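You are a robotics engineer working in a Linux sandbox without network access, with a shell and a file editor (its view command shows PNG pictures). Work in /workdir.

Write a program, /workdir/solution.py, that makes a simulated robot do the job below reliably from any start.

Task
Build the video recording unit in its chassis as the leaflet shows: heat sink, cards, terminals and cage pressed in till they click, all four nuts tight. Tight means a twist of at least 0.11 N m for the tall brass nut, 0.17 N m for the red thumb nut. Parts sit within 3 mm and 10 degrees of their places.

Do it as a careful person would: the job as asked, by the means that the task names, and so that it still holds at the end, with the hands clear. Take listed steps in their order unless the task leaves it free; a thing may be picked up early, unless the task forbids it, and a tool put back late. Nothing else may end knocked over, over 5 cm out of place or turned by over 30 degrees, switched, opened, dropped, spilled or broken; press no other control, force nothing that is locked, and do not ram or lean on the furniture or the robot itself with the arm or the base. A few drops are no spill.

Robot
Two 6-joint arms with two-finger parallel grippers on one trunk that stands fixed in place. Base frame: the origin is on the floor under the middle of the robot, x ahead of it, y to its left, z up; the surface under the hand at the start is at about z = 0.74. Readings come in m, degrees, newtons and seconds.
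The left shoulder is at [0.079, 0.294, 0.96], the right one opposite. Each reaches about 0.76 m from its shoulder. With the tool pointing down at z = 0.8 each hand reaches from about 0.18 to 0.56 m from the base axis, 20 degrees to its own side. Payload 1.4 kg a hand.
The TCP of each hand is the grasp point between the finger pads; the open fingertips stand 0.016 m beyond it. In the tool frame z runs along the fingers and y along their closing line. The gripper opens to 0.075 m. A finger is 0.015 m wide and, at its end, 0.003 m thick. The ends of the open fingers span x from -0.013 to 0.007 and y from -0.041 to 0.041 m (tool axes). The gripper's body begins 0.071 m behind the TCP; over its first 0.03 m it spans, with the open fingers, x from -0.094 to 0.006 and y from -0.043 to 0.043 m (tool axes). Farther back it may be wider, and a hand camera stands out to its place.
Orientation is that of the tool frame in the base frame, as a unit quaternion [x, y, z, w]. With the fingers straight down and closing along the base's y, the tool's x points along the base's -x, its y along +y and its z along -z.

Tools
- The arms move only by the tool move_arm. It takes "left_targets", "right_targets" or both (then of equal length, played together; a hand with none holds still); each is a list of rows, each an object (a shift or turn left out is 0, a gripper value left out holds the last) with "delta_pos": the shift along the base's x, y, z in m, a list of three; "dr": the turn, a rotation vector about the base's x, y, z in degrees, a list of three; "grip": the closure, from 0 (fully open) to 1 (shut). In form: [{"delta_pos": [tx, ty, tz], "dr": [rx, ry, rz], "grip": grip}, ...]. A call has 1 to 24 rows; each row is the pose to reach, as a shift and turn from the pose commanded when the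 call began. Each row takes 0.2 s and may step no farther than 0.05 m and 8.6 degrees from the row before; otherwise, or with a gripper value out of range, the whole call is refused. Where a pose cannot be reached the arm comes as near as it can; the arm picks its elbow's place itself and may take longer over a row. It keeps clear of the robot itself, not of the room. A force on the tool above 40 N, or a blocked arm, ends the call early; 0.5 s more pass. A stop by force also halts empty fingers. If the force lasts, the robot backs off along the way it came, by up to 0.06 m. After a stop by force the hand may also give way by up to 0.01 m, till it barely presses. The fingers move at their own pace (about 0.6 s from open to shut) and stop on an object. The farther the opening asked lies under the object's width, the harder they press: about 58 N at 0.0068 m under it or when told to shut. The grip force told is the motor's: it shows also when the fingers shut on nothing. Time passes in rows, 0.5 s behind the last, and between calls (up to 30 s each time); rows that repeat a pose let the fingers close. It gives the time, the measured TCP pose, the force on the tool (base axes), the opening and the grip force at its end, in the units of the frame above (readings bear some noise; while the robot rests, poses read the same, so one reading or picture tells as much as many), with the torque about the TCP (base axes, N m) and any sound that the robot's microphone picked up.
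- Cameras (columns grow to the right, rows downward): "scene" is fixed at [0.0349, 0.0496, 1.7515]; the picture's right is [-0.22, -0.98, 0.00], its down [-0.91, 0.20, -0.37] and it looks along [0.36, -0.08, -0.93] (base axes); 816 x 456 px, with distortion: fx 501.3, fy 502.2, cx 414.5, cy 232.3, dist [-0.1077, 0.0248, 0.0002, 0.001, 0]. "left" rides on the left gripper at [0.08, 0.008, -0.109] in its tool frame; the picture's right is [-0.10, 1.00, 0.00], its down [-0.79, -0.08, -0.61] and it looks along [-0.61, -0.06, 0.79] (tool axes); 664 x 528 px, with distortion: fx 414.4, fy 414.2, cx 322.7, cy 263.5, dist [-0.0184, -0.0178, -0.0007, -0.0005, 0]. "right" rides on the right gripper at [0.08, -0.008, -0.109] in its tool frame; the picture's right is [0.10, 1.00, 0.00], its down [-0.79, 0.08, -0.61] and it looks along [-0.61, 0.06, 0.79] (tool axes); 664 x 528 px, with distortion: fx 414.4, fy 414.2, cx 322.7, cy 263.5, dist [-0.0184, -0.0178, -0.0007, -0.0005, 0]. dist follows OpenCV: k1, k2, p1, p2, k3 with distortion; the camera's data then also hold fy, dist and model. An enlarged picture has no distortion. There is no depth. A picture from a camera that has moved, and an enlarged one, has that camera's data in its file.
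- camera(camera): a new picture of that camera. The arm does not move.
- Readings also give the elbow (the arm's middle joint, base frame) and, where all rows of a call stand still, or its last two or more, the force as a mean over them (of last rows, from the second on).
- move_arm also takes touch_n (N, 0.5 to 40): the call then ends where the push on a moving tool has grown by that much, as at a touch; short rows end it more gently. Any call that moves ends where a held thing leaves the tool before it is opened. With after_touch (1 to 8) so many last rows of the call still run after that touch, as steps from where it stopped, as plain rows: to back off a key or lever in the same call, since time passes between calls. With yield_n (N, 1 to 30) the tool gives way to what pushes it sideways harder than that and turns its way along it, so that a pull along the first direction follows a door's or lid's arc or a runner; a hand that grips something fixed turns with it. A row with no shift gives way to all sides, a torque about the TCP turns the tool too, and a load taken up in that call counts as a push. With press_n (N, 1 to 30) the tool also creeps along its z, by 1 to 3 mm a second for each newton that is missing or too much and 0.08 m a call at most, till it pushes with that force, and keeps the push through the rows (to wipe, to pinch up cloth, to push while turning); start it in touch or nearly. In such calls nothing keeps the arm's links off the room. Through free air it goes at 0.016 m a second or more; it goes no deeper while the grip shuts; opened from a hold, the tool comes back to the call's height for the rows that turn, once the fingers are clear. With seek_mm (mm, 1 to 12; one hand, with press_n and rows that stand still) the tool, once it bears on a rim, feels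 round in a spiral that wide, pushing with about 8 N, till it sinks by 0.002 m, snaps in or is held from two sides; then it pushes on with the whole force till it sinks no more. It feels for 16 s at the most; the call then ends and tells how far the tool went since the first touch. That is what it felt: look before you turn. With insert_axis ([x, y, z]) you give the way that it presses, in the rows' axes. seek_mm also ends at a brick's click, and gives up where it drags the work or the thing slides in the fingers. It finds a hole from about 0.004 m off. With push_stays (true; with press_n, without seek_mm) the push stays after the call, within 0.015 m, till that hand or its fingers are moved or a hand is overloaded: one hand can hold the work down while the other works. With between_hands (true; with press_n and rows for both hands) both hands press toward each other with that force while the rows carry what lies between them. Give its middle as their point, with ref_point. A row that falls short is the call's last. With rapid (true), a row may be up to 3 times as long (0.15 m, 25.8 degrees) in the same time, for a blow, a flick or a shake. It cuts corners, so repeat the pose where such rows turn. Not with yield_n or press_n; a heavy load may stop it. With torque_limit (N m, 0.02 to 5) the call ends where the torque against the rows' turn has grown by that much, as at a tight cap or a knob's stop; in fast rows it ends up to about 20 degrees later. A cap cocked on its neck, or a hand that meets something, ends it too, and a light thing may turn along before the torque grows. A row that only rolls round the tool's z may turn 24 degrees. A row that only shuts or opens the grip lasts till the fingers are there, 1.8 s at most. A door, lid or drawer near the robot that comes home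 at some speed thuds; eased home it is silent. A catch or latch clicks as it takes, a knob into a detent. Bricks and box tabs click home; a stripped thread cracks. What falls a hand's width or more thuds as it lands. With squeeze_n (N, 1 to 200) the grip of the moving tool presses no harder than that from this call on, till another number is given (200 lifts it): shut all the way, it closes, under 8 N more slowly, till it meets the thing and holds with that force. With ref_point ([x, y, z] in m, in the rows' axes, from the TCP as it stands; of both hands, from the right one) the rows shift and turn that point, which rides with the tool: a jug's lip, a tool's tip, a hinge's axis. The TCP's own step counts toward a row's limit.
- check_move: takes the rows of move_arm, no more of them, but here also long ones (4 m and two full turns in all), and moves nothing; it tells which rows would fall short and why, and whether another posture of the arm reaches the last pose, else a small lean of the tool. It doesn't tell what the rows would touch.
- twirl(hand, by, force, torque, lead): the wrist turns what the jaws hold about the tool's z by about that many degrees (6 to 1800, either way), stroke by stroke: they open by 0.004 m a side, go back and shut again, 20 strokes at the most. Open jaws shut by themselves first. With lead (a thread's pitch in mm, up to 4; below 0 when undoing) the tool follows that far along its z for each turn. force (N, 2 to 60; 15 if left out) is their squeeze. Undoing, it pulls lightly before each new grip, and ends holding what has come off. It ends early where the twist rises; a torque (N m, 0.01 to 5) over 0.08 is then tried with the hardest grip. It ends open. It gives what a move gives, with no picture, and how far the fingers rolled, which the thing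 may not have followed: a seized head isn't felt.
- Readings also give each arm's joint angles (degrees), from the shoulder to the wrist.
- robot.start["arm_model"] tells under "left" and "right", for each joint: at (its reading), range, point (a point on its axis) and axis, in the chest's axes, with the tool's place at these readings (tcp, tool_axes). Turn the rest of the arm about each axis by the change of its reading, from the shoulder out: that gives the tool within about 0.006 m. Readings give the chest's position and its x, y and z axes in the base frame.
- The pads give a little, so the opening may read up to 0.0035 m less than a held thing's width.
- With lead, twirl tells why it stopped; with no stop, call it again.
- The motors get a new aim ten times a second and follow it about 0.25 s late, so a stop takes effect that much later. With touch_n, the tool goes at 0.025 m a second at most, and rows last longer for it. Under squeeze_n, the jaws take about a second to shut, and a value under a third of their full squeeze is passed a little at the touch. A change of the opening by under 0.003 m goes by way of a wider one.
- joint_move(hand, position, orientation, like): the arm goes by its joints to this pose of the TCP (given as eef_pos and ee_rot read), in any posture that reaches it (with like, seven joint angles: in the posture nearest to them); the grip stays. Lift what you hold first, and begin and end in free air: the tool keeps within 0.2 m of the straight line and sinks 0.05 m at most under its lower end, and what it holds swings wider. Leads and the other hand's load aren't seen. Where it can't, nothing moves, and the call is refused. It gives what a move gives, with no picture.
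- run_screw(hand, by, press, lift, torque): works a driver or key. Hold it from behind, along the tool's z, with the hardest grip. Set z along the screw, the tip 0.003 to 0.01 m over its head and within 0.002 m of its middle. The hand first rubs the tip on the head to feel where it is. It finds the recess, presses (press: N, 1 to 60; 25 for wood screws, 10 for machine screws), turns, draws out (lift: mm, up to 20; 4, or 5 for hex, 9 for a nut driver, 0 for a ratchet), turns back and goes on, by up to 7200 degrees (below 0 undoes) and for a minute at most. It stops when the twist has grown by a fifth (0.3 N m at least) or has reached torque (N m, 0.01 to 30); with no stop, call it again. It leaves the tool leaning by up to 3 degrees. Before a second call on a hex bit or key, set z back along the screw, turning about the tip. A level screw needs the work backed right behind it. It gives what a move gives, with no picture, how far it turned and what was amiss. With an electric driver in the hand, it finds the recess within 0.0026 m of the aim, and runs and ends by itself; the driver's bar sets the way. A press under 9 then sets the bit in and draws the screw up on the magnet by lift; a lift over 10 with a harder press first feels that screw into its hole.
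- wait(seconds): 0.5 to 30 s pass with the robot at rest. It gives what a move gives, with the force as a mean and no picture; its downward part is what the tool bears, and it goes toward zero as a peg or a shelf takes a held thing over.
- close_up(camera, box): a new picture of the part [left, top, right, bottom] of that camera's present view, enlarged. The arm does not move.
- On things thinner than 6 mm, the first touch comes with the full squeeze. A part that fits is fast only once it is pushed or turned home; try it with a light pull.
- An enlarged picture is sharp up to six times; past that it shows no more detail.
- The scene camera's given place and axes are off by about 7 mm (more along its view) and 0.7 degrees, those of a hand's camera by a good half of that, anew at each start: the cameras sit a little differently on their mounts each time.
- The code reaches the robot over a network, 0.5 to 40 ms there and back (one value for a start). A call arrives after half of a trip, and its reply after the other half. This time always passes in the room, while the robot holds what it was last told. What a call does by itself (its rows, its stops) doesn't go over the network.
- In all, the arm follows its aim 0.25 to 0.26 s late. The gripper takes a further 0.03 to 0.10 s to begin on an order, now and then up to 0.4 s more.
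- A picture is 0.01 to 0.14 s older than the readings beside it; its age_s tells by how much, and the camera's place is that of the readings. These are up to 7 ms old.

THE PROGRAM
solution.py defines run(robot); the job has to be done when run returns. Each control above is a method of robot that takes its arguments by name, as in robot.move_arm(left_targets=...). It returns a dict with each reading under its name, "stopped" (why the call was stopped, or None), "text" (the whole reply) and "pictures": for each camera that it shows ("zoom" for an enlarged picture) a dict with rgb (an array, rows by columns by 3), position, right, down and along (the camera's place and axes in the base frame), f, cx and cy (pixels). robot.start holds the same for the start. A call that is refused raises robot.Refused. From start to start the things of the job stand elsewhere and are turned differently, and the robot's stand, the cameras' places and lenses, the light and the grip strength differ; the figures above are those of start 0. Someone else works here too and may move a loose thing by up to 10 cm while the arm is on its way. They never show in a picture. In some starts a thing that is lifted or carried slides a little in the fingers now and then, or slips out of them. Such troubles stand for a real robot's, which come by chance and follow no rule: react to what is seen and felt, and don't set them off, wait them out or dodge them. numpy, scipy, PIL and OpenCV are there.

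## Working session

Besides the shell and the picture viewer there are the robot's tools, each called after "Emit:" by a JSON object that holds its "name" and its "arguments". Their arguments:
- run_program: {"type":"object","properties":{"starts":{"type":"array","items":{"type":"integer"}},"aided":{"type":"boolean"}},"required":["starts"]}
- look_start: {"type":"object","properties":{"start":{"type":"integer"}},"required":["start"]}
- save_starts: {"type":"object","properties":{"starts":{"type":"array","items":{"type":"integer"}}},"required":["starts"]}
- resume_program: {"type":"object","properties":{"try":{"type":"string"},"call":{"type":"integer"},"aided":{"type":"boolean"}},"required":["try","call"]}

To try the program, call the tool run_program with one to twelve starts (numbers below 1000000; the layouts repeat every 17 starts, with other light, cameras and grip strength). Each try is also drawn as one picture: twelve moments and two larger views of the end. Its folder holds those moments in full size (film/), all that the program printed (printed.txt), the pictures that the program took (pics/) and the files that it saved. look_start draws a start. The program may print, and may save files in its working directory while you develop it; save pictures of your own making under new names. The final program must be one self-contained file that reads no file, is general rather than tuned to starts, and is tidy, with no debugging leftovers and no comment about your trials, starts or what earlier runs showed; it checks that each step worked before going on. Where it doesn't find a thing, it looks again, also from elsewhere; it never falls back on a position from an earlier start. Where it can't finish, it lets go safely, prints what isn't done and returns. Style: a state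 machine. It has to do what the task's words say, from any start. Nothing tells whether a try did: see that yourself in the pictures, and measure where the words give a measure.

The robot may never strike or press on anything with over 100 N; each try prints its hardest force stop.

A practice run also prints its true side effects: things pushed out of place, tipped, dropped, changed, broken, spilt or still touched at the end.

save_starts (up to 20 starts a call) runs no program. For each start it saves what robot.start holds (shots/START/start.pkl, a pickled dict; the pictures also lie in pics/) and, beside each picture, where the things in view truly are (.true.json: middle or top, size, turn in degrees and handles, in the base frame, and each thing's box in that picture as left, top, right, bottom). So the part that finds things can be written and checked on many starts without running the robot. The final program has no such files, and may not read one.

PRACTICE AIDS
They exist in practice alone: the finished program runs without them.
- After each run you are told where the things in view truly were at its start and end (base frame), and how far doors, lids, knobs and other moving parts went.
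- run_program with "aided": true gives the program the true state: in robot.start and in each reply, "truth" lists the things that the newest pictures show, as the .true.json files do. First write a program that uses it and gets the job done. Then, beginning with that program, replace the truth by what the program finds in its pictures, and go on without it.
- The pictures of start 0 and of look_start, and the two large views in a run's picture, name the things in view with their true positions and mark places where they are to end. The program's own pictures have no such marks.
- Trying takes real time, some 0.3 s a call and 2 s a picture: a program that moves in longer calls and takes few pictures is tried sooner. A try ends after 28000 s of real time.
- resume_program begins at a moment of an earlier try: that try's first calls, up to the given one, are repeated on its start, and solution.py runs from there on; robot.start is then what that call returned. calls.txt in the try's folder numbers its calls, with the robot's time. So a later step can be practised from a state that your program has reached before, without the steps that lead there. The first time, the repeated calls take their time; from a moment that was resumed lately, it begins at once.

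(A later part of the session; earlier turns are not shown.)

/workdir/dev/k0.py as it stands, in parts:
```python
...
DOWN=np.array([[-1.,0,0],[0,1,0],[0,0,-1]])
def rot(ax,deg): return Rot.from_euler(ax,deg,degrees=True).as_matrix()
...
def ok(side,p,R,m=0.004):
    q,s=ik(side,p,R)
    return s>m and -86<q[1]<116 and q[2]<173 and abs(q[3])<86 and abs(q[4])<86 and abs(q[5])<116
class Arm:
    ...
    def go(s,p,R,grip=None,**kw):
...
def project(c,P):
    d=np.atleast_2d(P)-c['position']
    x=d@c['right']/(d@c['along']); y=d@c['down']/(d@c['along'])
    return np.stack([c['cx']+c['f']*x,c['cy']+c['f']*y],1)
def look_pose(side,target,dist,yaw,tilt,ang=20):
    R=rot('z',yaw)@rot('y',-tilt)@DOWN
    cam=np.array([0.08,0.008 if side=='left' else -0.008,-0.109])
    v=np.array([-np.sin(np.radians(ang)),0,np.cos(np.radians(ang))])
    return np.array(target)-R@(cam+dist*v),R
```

```bash
cd /workdir; grep " err " runs/005_start9/printed.txt; python3 -c "
import pickle
from PIL import Image
L=pickle.load(open('runs/005_start8/log.pkl','rb'))
W=Image.new('RGB',(600*4,456*2))
for j,l in enumerate(L):
    im=Image.fromarray(l['zoom']['rgb']).point(lambda v:min(255,int((v/255)**0.6*300))); print(im.size,l['zoom']['f'])
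    W.paste(im.crop((108,0,708,456)),((j//2)*600,(j%2)*456))
W.resize((2000,760)).save('tmp/a.png')
"
```

```text
a err [-1.7  1.   0.7] [0.6 0.  0.3] F [-6.8, -1.2, 0.2] M [0.06, -0.04, 0.04] w 0.0001 None 4.3
still err [-0.4  0.8  0.8] [ 0.5 -0.3  0.2] F [-1.6, -0.3, -0.2] M [-0.01, -0.04, 0.0] w 0.0001 None 5.0
still err [-0.4  0.8  0.8] [ 0.5 -0.3  0.2] F [-1.8, -0.8, 0.6] M [0.0, 0.01, -0.01] w 0.0001 None 5.8
still err [-0.3  0.8  0.8] [ 0.5 -0.3  0.2] F [-1.8, -1.1, 0.2] M [0.06, 0.01, 0.02] w 0.0001 None 6.5
step[1, 0, 0] 1 err [-0.1  1.   1.4] [ 0.5 -0.3  0.2] F [-1.7, -0.1, 0.1] M [0.05, -0.02, 0.04] w 0.0001 None 7.2
step[1, 0, 0] 1 err [0.2 0.8 0.6] [ 0.5 -0.3  0.2] F [-3.7, -0.9, -0.2] M [0.0, -0.06, 0.0] w 0.0001 None 8.0
step[1, 0, 0] 1 err [0.  0.4 1. ] [ 0.5 -0.2  0.2] F [-6.7, -1.2, -1.0] M [0.06, -0.05, 0.05] w 0.0001 None 8.7
step[1, 0, 0] -1 err [1.  1.  1.2] [ 0.5 -0.3  0.2] F [-1.7, -0.4, -0.8] M [0.04, -0.02, 0.01] w 0.0001 None 9.4
step[1, 0, 0] -1 err [1.5 2.  1.2] [ 0.5 -0.5  0.3] F [5.9, 0.1, -0.2] M [0.02, 0.02, 0.06] w 0.0001 None 10.2
step[1, 0, 0] -1 err [ 0.7  0.9 -0.1] [0.5 0.  0.2] F [1.5, 0.1, 0.6] M [0.03, -0.01, 0.03] w 0.0001 None 10.9
step[0, 1, 0] 1 err [ 0.7  0.2 -0.1] [0.5 0.  0.2] F [1.2, -0.3, -0.5] M [0.06, 0.01, 0.0] w 0.0001 None 11.6
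step[0, 1, 0] 1 err [ 0.6  0.5 -0.1] [0.5 0.  0.2] F [0.7, -0.3, 0.1] M [0.0, -0.01, 0.01] w 0.0001 None 12.4
step[0, 1, 0] 1 err [0.3 0.7 0. ] [0.5 0.  0.2] F [0.6, 0.2, 0.9] M [0.03, 0.03, 0.01] w 0.0001 None 13.1
step[0, 1, 0] -1 err [ 0.4  0.7 -0.2] [0.5 0.  0.1] F [0.8, 0.4, 0.0] M [0.02, 0.02, 0.01] w 0.0001 None 13.8
step[0, 1, 0] -1 err [0.8 0.1 0. ] [ 0.5 -0.1  0. ] F [6.1, 1.2, 0.5] M [0.06, 0.06, -0.04] w 0.0001 None 14.6
step[0, 1, 0] -1 err [ 0.2  1.5 -0.1] [0.5 0.1 0.1] F [1.0, 0.5, -0.4] M [0.0, 0.0, 0.01] w 0.0001 None 15.3
step[0, 0, 1] 1 err [ 0.5  0.8 -0.7] [0.5 0.  0. ] F [5.3, 1.5, 0.8] M [0.05, 0.05, -0.04] w 0.0001 None 16.0
step[0, 0, 1] 1 err [ 0.1  1.2 -1.6] [0.5 0.1 0. ] F [1.6, 0.2, -1.2] M [0.02, 0.01, -0.02] w 0.0001 None 16.8
step[0, 0, 1] 1 err [-0.2  1.2 -2.2] [0.5 0.2 0. ] F [-0.6, -0.6, -0.8] M [0.03, 0.02, -0.02] w 0.0001 None 17.5
step[0, 0, 1] -1 err [-0.2  1.2 -1.5] [0.5 0.2 0. ] F [0.1, 0.5, 0.1] M [0.0, -0.03, -0.04] w 0.0001 None 18.2
step[0, 0, 1] -1 err [-0.1  1.2 -0.8] [0.5 0.1 0. ] F [1.1, -0.2, 0.1] M [0.0, -0.02, 0.01] w 0.0001 None 19.0
step[0, 0, 1] -1 err [ 0.   1.2 -0.3] [0.5 0.1 0. ] F [0.7, 1.3, 0.0] M [0.01, 0.01, -0.03] w 0.0001 None 19.7
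low err [ 0.4 -0.3 -0.7] [0.3 0.3 0.1] F [3.0, -0.7, 1.0] M [0.02, 0.07, 0.04] w 0.0001 None 20.9
down 0.784 err [0.6 0.2 2.7] [0.6 0.  0.1] F [0.1, 0.4, 1.3] M [0.06, 0.03, 0.01] w 0.0001 None 21.6
down 0.778 err [0.3 0.4 2.9] [ 0.6 -0.1  0.1] F [0.6, 0.0, 0.6] M [0.01, 0.03, -0.02] w 0.0001 None 22.3
down 0.772 err [1.  0.6 2.7] [ 0.6 -0.1  0.2] F [0.2, -0.5, 0.5] M [0.03, 0.0, 0.04] w 0.0001 None 23.1
down 0.766 err [0.9 0.7 2.5] [ 0.6 -0.1  0.2] F [-1.4, 0.1, 0.5] M [0.03, 0.06, 0.01] w 0.0001 None 23.8
down 0.760 err [0.9 0.5 2.9] [ 0.6 -0.1  0.2] F [-0.5, -0.6, 1.2] M [0.01, 0.05, 0.0] w 0.0001 None 24.5
down 0.756 err [0.2 0.5 2.3] [ 0.6 -0.1  0.2] F [-0.2, 0.2, -0.1] M [0.01, 0.04, 0.01] w 0.0001 None 25.3
down 0.752 err [0.7 0.8 3.7] [ 0.6 -0.2  0.2] F [-0.6, -0.5, 1.6] M [0.01, 0.02, 0.01] w 0.0001 None 26.0
down 0.748 err [0.7 0.6 7.5] [ 0.6 -0.2  0.2] F [-0.9, -1.3, 5.7] M [0.04, -0.01, 0.01] w 0.0001 None 26.7
down 0.744 err [ 0.7  0.8 11.2] [ 0.6 -0.2  0.2] F [-2.3, -0.3, 6.8] M [0.04, 0.02, 0.05] w 0.0001 None 27.5
down 0.740 err [ 0.8  1.  15. ] [ 0.6 -0.2  0.2] F [-2.4, -1.4, 10.3] M [-0.02, -0.01, 0.0] w 0.0001 None 28.2
down 0.736 err [ 0.8  1.  18.8] [ 0.6 -0.1  0.2] F [-2.0, -1.7, 12.7] M [-0.03, -0.02, -0.01] w 0.0001 None 28.9
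down 0.732 err [ 1.1  0.5 22.6] [ 0.6 -0.1  0.1] F [-2.6, -0.6, 15.7] M [0.0, 0.06, -0.01] w 0.0001 None 29.7
down 0.728 err [ 1.1  1.  26.4] [0.5 0.2 0.2] F [-3.5, -1.7, 17.0] M [0.02, -0.12, -0.02] w 0.0001 None 30.4
down 0.724 err [ 1.1  1.1 30.1] [0.5 0.3 0.2] F [-3.1, -0.4, 19.3] M [-0.05, -0.17, 0.0] w 0.0001 None 31.1
side err [ 1.1 -1.4 30.2] [0.3 0.7 0.2] F [-2.0, -2.2, 20.9] M [0.04, -0.11, -0.01] w 0.0001 None 31.9
side err [ 0.9 -4.  30.3] [-0.2  0.7  0.2] F [-2.2, -2.9, 19.5] M [-0.01, -0.13, 0.01] w 0.0001 None 32.6
side err [ 0.8 -6.6 30.3] [-0.9  0.7  0.2] F [-1.7, -3.2, 19.4] M [0.02, -0.13, -0.03] w 0.0001 None 33.3
side err [ 0.9 -8.9 30.5] [-1.4  0.7  0.2] F [-1.6, -4.6, 19.5] M [0.02, -0.11, 0.02] w 0.0001 None 34.1
up err [-1.5 -5.4 -1.8] [-1.   0.2  0.5] F [0.0, -0.6, -1.4] M [-0.04, -0.03, 0.04] w 0.0001 None 35.0
touch err [ 2.5 -3.2 32.3] [-0.8 -0.5  0.2] F [0.3, 0.5, 0.0] M [-0.02, 0.03, -0.01] w 0.0001 stopped in row 2 (left hand): the force on the tool changed by as much as was asked; the commanded pose now lies on the row's line, as far along as the tool got 37.2
after err [ 2.6 -3.7 32.3] [-0.8 -0.5  0.1] F [-0.4, -0.7, -0.7] M [-0.02, 0.04, 0.02] w 0.0001 None 37.9
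press err [ 3.  -3.5 31.2] [-0.8 -0.5  0.1] F [-1.8, -1.1, 11.1] M [-0.02, 0.03, -0.04] w 0.0001 None 40.5
after err [ 3.  -3.5 31.2] [-0.8 -0.5  0.1] F [-1.6, -0.4, 11.3] M [-0.03, 0.0, -0.03] w 0.0001 None 41.2
up err [ 1.9 -4.  13.4] [-0.9 -0.5  0.1] F [0.2, 0.8, -1.5] M [0.01, -0.06, 0.02] w 0.0001 None 42.1
(816, 453) 1120.7
(816, 453) 2586.1
(816, 453) 1120.7
(816, 453) 2586.1
(816, 453) 1120.7
(816, 453) 2586.1
(816, 453) 1120.7
(816, 453) 2586.1
```

View /workdir/tmp/a.png

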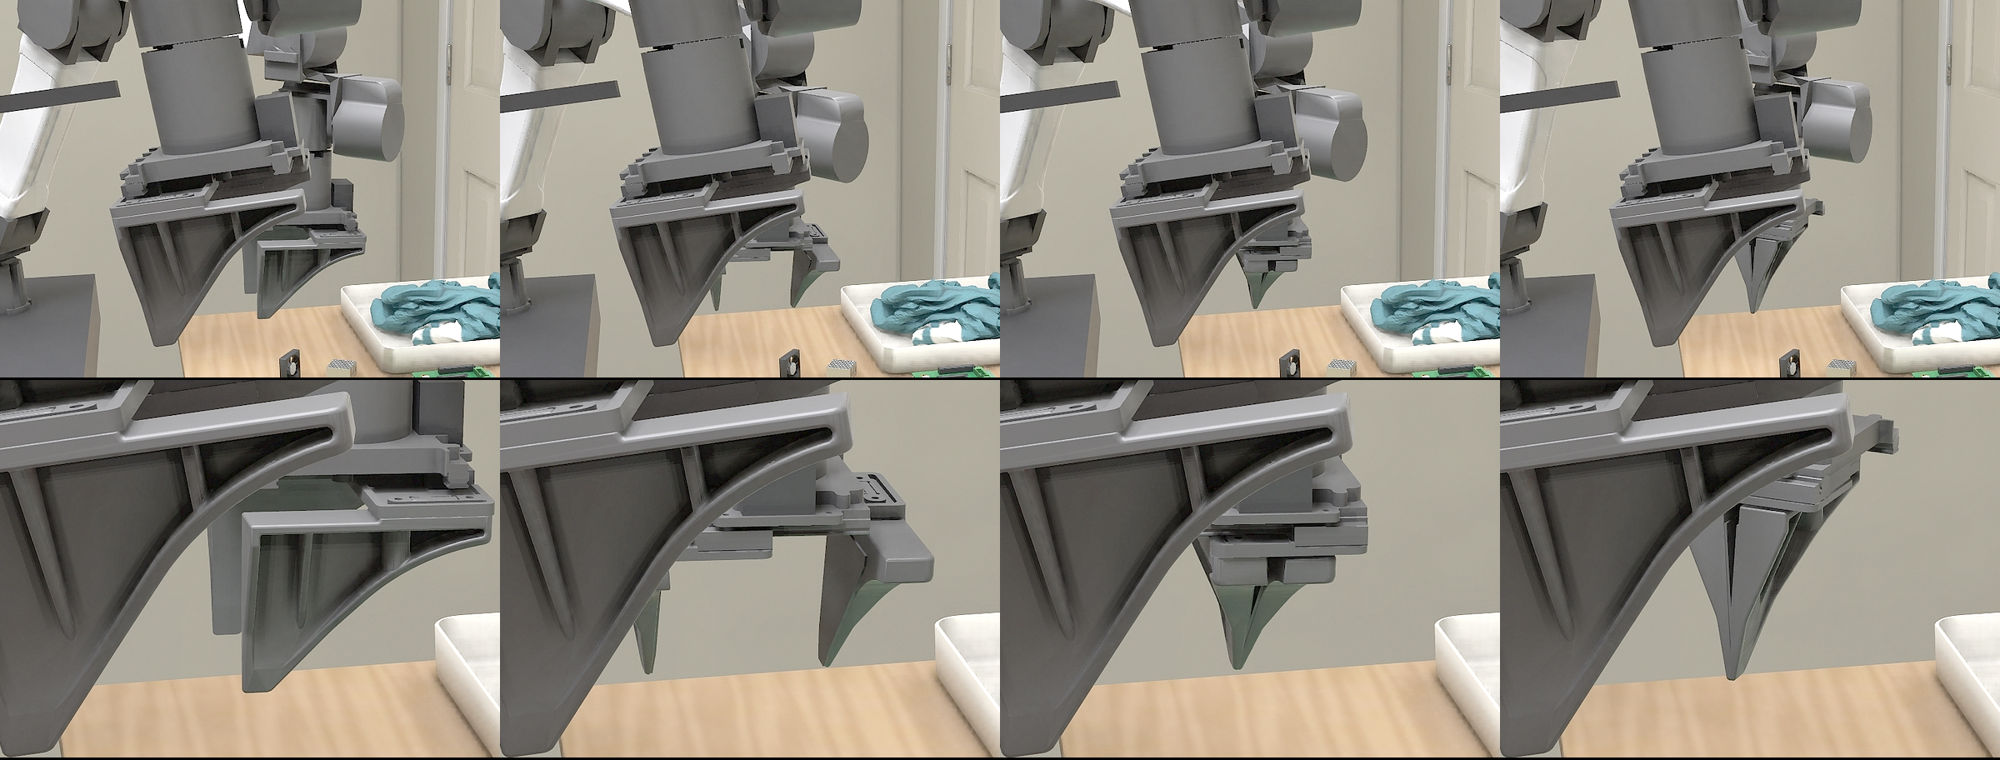

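```bash
cd /workdir
cat > solution.py <<'EOF'
import sys; sys.path.insert(0,'/workdir/dev')
from k0 import *
np.set_printoptions(precision=1,suppress=True,linewidth=160)
def run(robot):
    L=Arm(robot,'left');R=Arm(robot,'right')
    sc=robot.start['pictures']['scene']
    log=[]
    def rd(r): return {k:v for k,v in r.items() if k!='pictures'}
    if sc['position'][2]<1.3:
        L.go([0.2,0.55,1.05],rot('z',40)@DOWN)
        for yaw,g in ((-8,0),(-8,1),(82,1),(82,0),(-70,0.5)):
            r=R.go([0.35,-0.22,1.0],rot('z',yaw)@DOWN,grip=g); r=R.go(R.p,R.R,grip=g); r=R.go(R.p,R.R,grip=g)
            for c,h in (([0.35,-0.22,1.12],0.17),([0.35,-0.22,1.04],0.07)):
                uv=project(sc,np.array(c))[0]; h=h*sc['f']/np.linalg.norm(c-sc['position'])
                z=robot.close_up(camera='scene',box=[int(max(0,uv[0]-h*1.3)),int(max(0,uv[1]-h)),int(uv[0]+h*1.3),int(uv[1]+h)])
                log.append(dict(zoom=z['pictures']['zoom'],read=rd(r)))
    else:
        R.go([0.25,-0.42,1.0],DOWN)
        L.go([0.40,0.33,0.95],rot('y',-35)@DOWN)
        for g in (0,0.33,0.66,1):
            r=L.go(L.p,L.R,grip=g); r=L.go(L.p,L.R,grip=g); r=L.go(L.p,L.R,grip=g)
            log.append(dict(name='own',full=robot.camera(camera='left')['pictures']['left'],zoom=robot.close_up(camera='left',box=[190,170,480,400])['pictures']['zoom'],read=rd(r)))
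        L.go(L.p,L.R,grip=0)
        c0=np.array([0.46,0.09,0.76])
        for yaw,tilt,ang in ((-27,-12,8),(-105,10,15),(50,15,15),(-27,30,15)):
            p,Rr=look_pose('left',c0,0.24,yaw,tilt,ang); p[2]=max(p[2],0.89)
            print(ok('left',p,Rr))
            L.go((p+L.p)/2+[0,0,0.03],rot('z',-27)@DOWN)
            r=L.go(p,Rr)
            cam=robot.camera(camera='left')['pictures']['left']
            e=dict(name='ch',full=cam,read=rd(r),zooms=[])
            for c in ([-.045,.04,0],[.04,-.02,.02],[0,-.06,0],[-.05,-.025,.05],[.04,.06,0]):
                uv=project(cam,c0+c)[0]
                u=int(np.clip(uv[0],110,553));v=int(np.clip(uv[1],88,439))
                e['zooms'].append(robot.close_up(camera='left',box=[u-110,v-88,u+110,v+88])['pictures']['zoom'])
            log.append(e)
    pickle.dump(log,open('log.pkl','wb'))
EOF
```

```text
(no output)
```

Emit:
{"name": "run_program", "arguments": {"starts": [8,3]}}

```text
start 8: the program ran to its end; ended at 20 s after 26 calls; force stops 0; side effects: none; picture: runs/006_start8/film.png
truly, at the start (base frame, m): main board middle [0.592, 0.167, 0.765], turned -90.0 degrees; coin cell middle [0.389, 0.015, 0.76], turned -90.0 degrees; cooling fan middle [0.397, 0.274, 0.76], turned 54.0 degrees; dust filter middle [0.365, -0.045, 0.778], turned -90.0 degrees; video disk middle [0.4, -0.22, 0.785], turned -90.0 degrees; video disk middle [0.4, -0.285, 0.785], turned -90.0 degrees; recorder lid middle [0.568, -0.288, 0.791], turned -90.0 degrees; tall brass nut middle [0.374, 0.092, 0.761], turned -154.0 degrees; tall brass nut middle [0.447, 0.132, 0.761], turned -70.0 degrees; heat sink middle [0.465, 0.275, 0.749], turned 62.0 degrees; memory card middle [0.485, 0.105, 0.764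], turned -90.0 degrees; power card middle [0.312, 0.134, 0.755], turned -59.0 degrees; alarm terminal middle [0.52, 0.083, 0.759], turned 162.0 degrees; alarm terminal middle [0.369, 0.132, 0.759], turned 168.0 degrees; disk cage middle [0.312, -0.075, 0.77], turned 5.0 degrees; red thumb nut middle [0.391, -0.339, 0.757], turned 19.0 degrees
truly, at the end (base frame, m): main board middle [0.592, 0.167, 0.765], turned -90.0 degrees; coin cell middle [0.389, 0.015, 0.76], turned -90.0 degrees; cooling fan middle [0.397, 0.274, 0.76], turned 54.0 degrees; dust filter middle [0.365, -0.045, 0.778], turned -90.0 degrees; video disk middle [0.4, -0.22, 0.785], turned -90.0 degrees; video disk middle [0.4, -0.285, 0.785], turned -90.0 degrees; recorder lid middle [0.568, -0.288, 0.791], turned -90.0 degrees; tall brass nut middle [0.374, 0.092, 0.761], turned -154.0 degrees; tall brass nut middle [0.447, 0.132, 0.761], turned -70.0 degrees; heat sink middle [0.465, 0.275, 0.749], turned 62.0 degrees; memory card middle [0.485, 0.105, 0.764], turned -90.0 degrees; power card middle [0.312, 0.134, 0.755], turned -59.0 degrees; alarm terminal middle [0.52, 0.083, 0.759], turned 162.0 degrees; alarm terminal middle [0.369, 0.132, 0.759], turned 168.0 degrees; disk cage middle [0.312, -0.075, 0.77], turned 5.0 degrees; red thumb nut middle [0.391, -0.339, 0.757], turned 19.0 degrees

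start 3: the program ran to its end; ended at 31 s after 55 calls; force stops 0; side effects: none; picture: runs/006_start3/film.png
truly, at the start (base frame, m): main board middle [0.492, 0.317, 0.765], turned -90.0 degrees; coin cell middle [0.289, 0.165, 0.76], turned -90.0 degrees; cooling fan middle [0.246, 0.309, 0.77], turned -88.0 degrees; dust filter middle [0.265, 0.105, 0.778], turned -90.0 degrees; video disk middle [0.3, -0.07, 0.785], turned -90.0 degrees; video disk middle [0.3, -0.135, 0.785], turned -90.0 degrees; recorder lid middle [0.468, -0.138, 0.791], turned -90.0 degrees; tall brass nut middle [0.24, 0.199, 0.761], turned -166.0 degrees; tall brass nut middle [0.244, 0.419, 0.751], turned -77.0 degrees; heat sink middle [0.238, 0.253, 0.759], turned 35.0 degrees; memory card middle [0.385, 0.255, 0.764], turned -90.0 degrees; power card middle [0.31, 0.394, 0.75], turned -112.0 degrees; alarm terminal middle [0.321, 0.331, 0.759], turned 95.0 degrees; alarm terminal middle [0.329, 0.195, 0.759], turned 149.0 degrees; disk cage middle [0.3, 0.015, 0.77], turned -90.0 degrees; red thumb nut middle [0.206, -0.008, 0.757], turned -171.0 degrees
truly, at the end (base frame, m): main board middle [0.492, 0.317, 0.765], turned -90.0 degrees; coin cell middle [0.289, 0.165, 0.76], turned -90.0 degrees; cooling fan middle [0.246, 0.309, 0.77], turned -88.0 degrees; dust filter middle [0.265, 0.105, 0.778], turned -90.0 degrees; video disk middle [0.3, -0.07, 0.785], turned -90.0 degrees; video disk middle [0.3, -0.135, 0.785], turned -90.0 degrees; recorder lid middle [0.468, -0.138, 0.791], turned -90.0 degrees; tall brass nut middle [0.24, 0.199, 0.761], turned -166.0 degrees; tall brass nut middle [0.244, 0.419, 0.751], turned -77.0 degrees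; heat sink middle [0.238, 0.253, 0.759], turned 35.0 degrees; memory card middle [0.385, 0.255, 0.764], turned -90.0 degrees; power card middle [0.31, 0.394, 0.75], turned -112.0 degrees; alarm terminal middle [0.321, 0.331, 0.759], turned 95.0 degrees; alarm terminal middle [0.329, 0.195, 0.759], turned 149.0 degrees; disk cage middle [0.3, 0.015, 0.77], turned -90.0 degrees; red thumb nut middle [0.206, -0.008, 0.757], turned -171.0 degrees
False
True
True
True
```

```bash
cd /workdir; python3 -c "
import pickle,numpy as np,cv2
from PIL import Image
from scipy.spatial.transform import Rotation as Rot
L=pickle.load(open('runs/006_start8/log.pkl','rb'))
def ortho(l,ax,off,ext,s):
    c=l['zoom'];r=l['read'];p=np.array(r['right_eef_pos']);R=Rot.from_quat(r['right_ee_rot']).as_matrix()
    u,v=np.meshgrid(np.arange(ext[0],ext[1],1/s),np.arange(ext[2],ext[3],1/s))
    P=np.zeros(u.shape+(3,));P[...,ax]=u;P[...,1-ax]=off;P[...,2]=v
    d=P/1000@R.T+p-c['position'];z=d@c['along']
    im=cv2.remap(c['rgb'],(c['cx']+c['f']*(d@c['right'])/z).astype('f'),(c['cy']+c['f']*(d@c['down'])/z).astype('f'),cv2.INTER_CUBIC)
    im=np.clip((im/255)**0.6*300,0,255).astype('u1')
    st=10 if s>3 else 20
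    for x in range(ext[0],ext[1],st):
        X=int((x-ext[0])*s);im[::4,X]=(255,0,0)
        if x%(2*st)==0:cv2.putText(im,str(x),(X-8,10),0,.35,(0,0,255))
    for y in range(ext[2],ext[3],st):
        Y=int((y-ext[2])*s);im[Y,::4]=(255,0,0);cv2.putText(im,str(y),(0,Y+4),0,.35,(0,0,255))
    return im
a=np.hstack([ortho(L[3],0,0,(-120,40,-100,40),5),ortho(L[5],1,0,(-80,80,-100,40),5)])
b=np.hstack([ortho(L[2],0,0,(-160,160,-260,40),2.5),ortho(L[6],1,0,(-160,160,-260,40),2.5)])
Image.fromarray(np.vstack([a,b])).save('tmp/a.png')
L=pickle.load(open('runs/006_start3/log.pkl','rb'))
ims=[np.clip((l['zoom']['rgb']/255)**0.6*300,0,255).astype('u1') for l in L[:4]]
print([l['read']['left_width'] for l in L[:4]])
Image.fromarray(np.vstack([np.hstack(ims[:2]),np.hstack(ims[2:])])).save('tmp/b.png')
"
```

```text
[0.075, 0.0498, 0.0261, 0.0]
```

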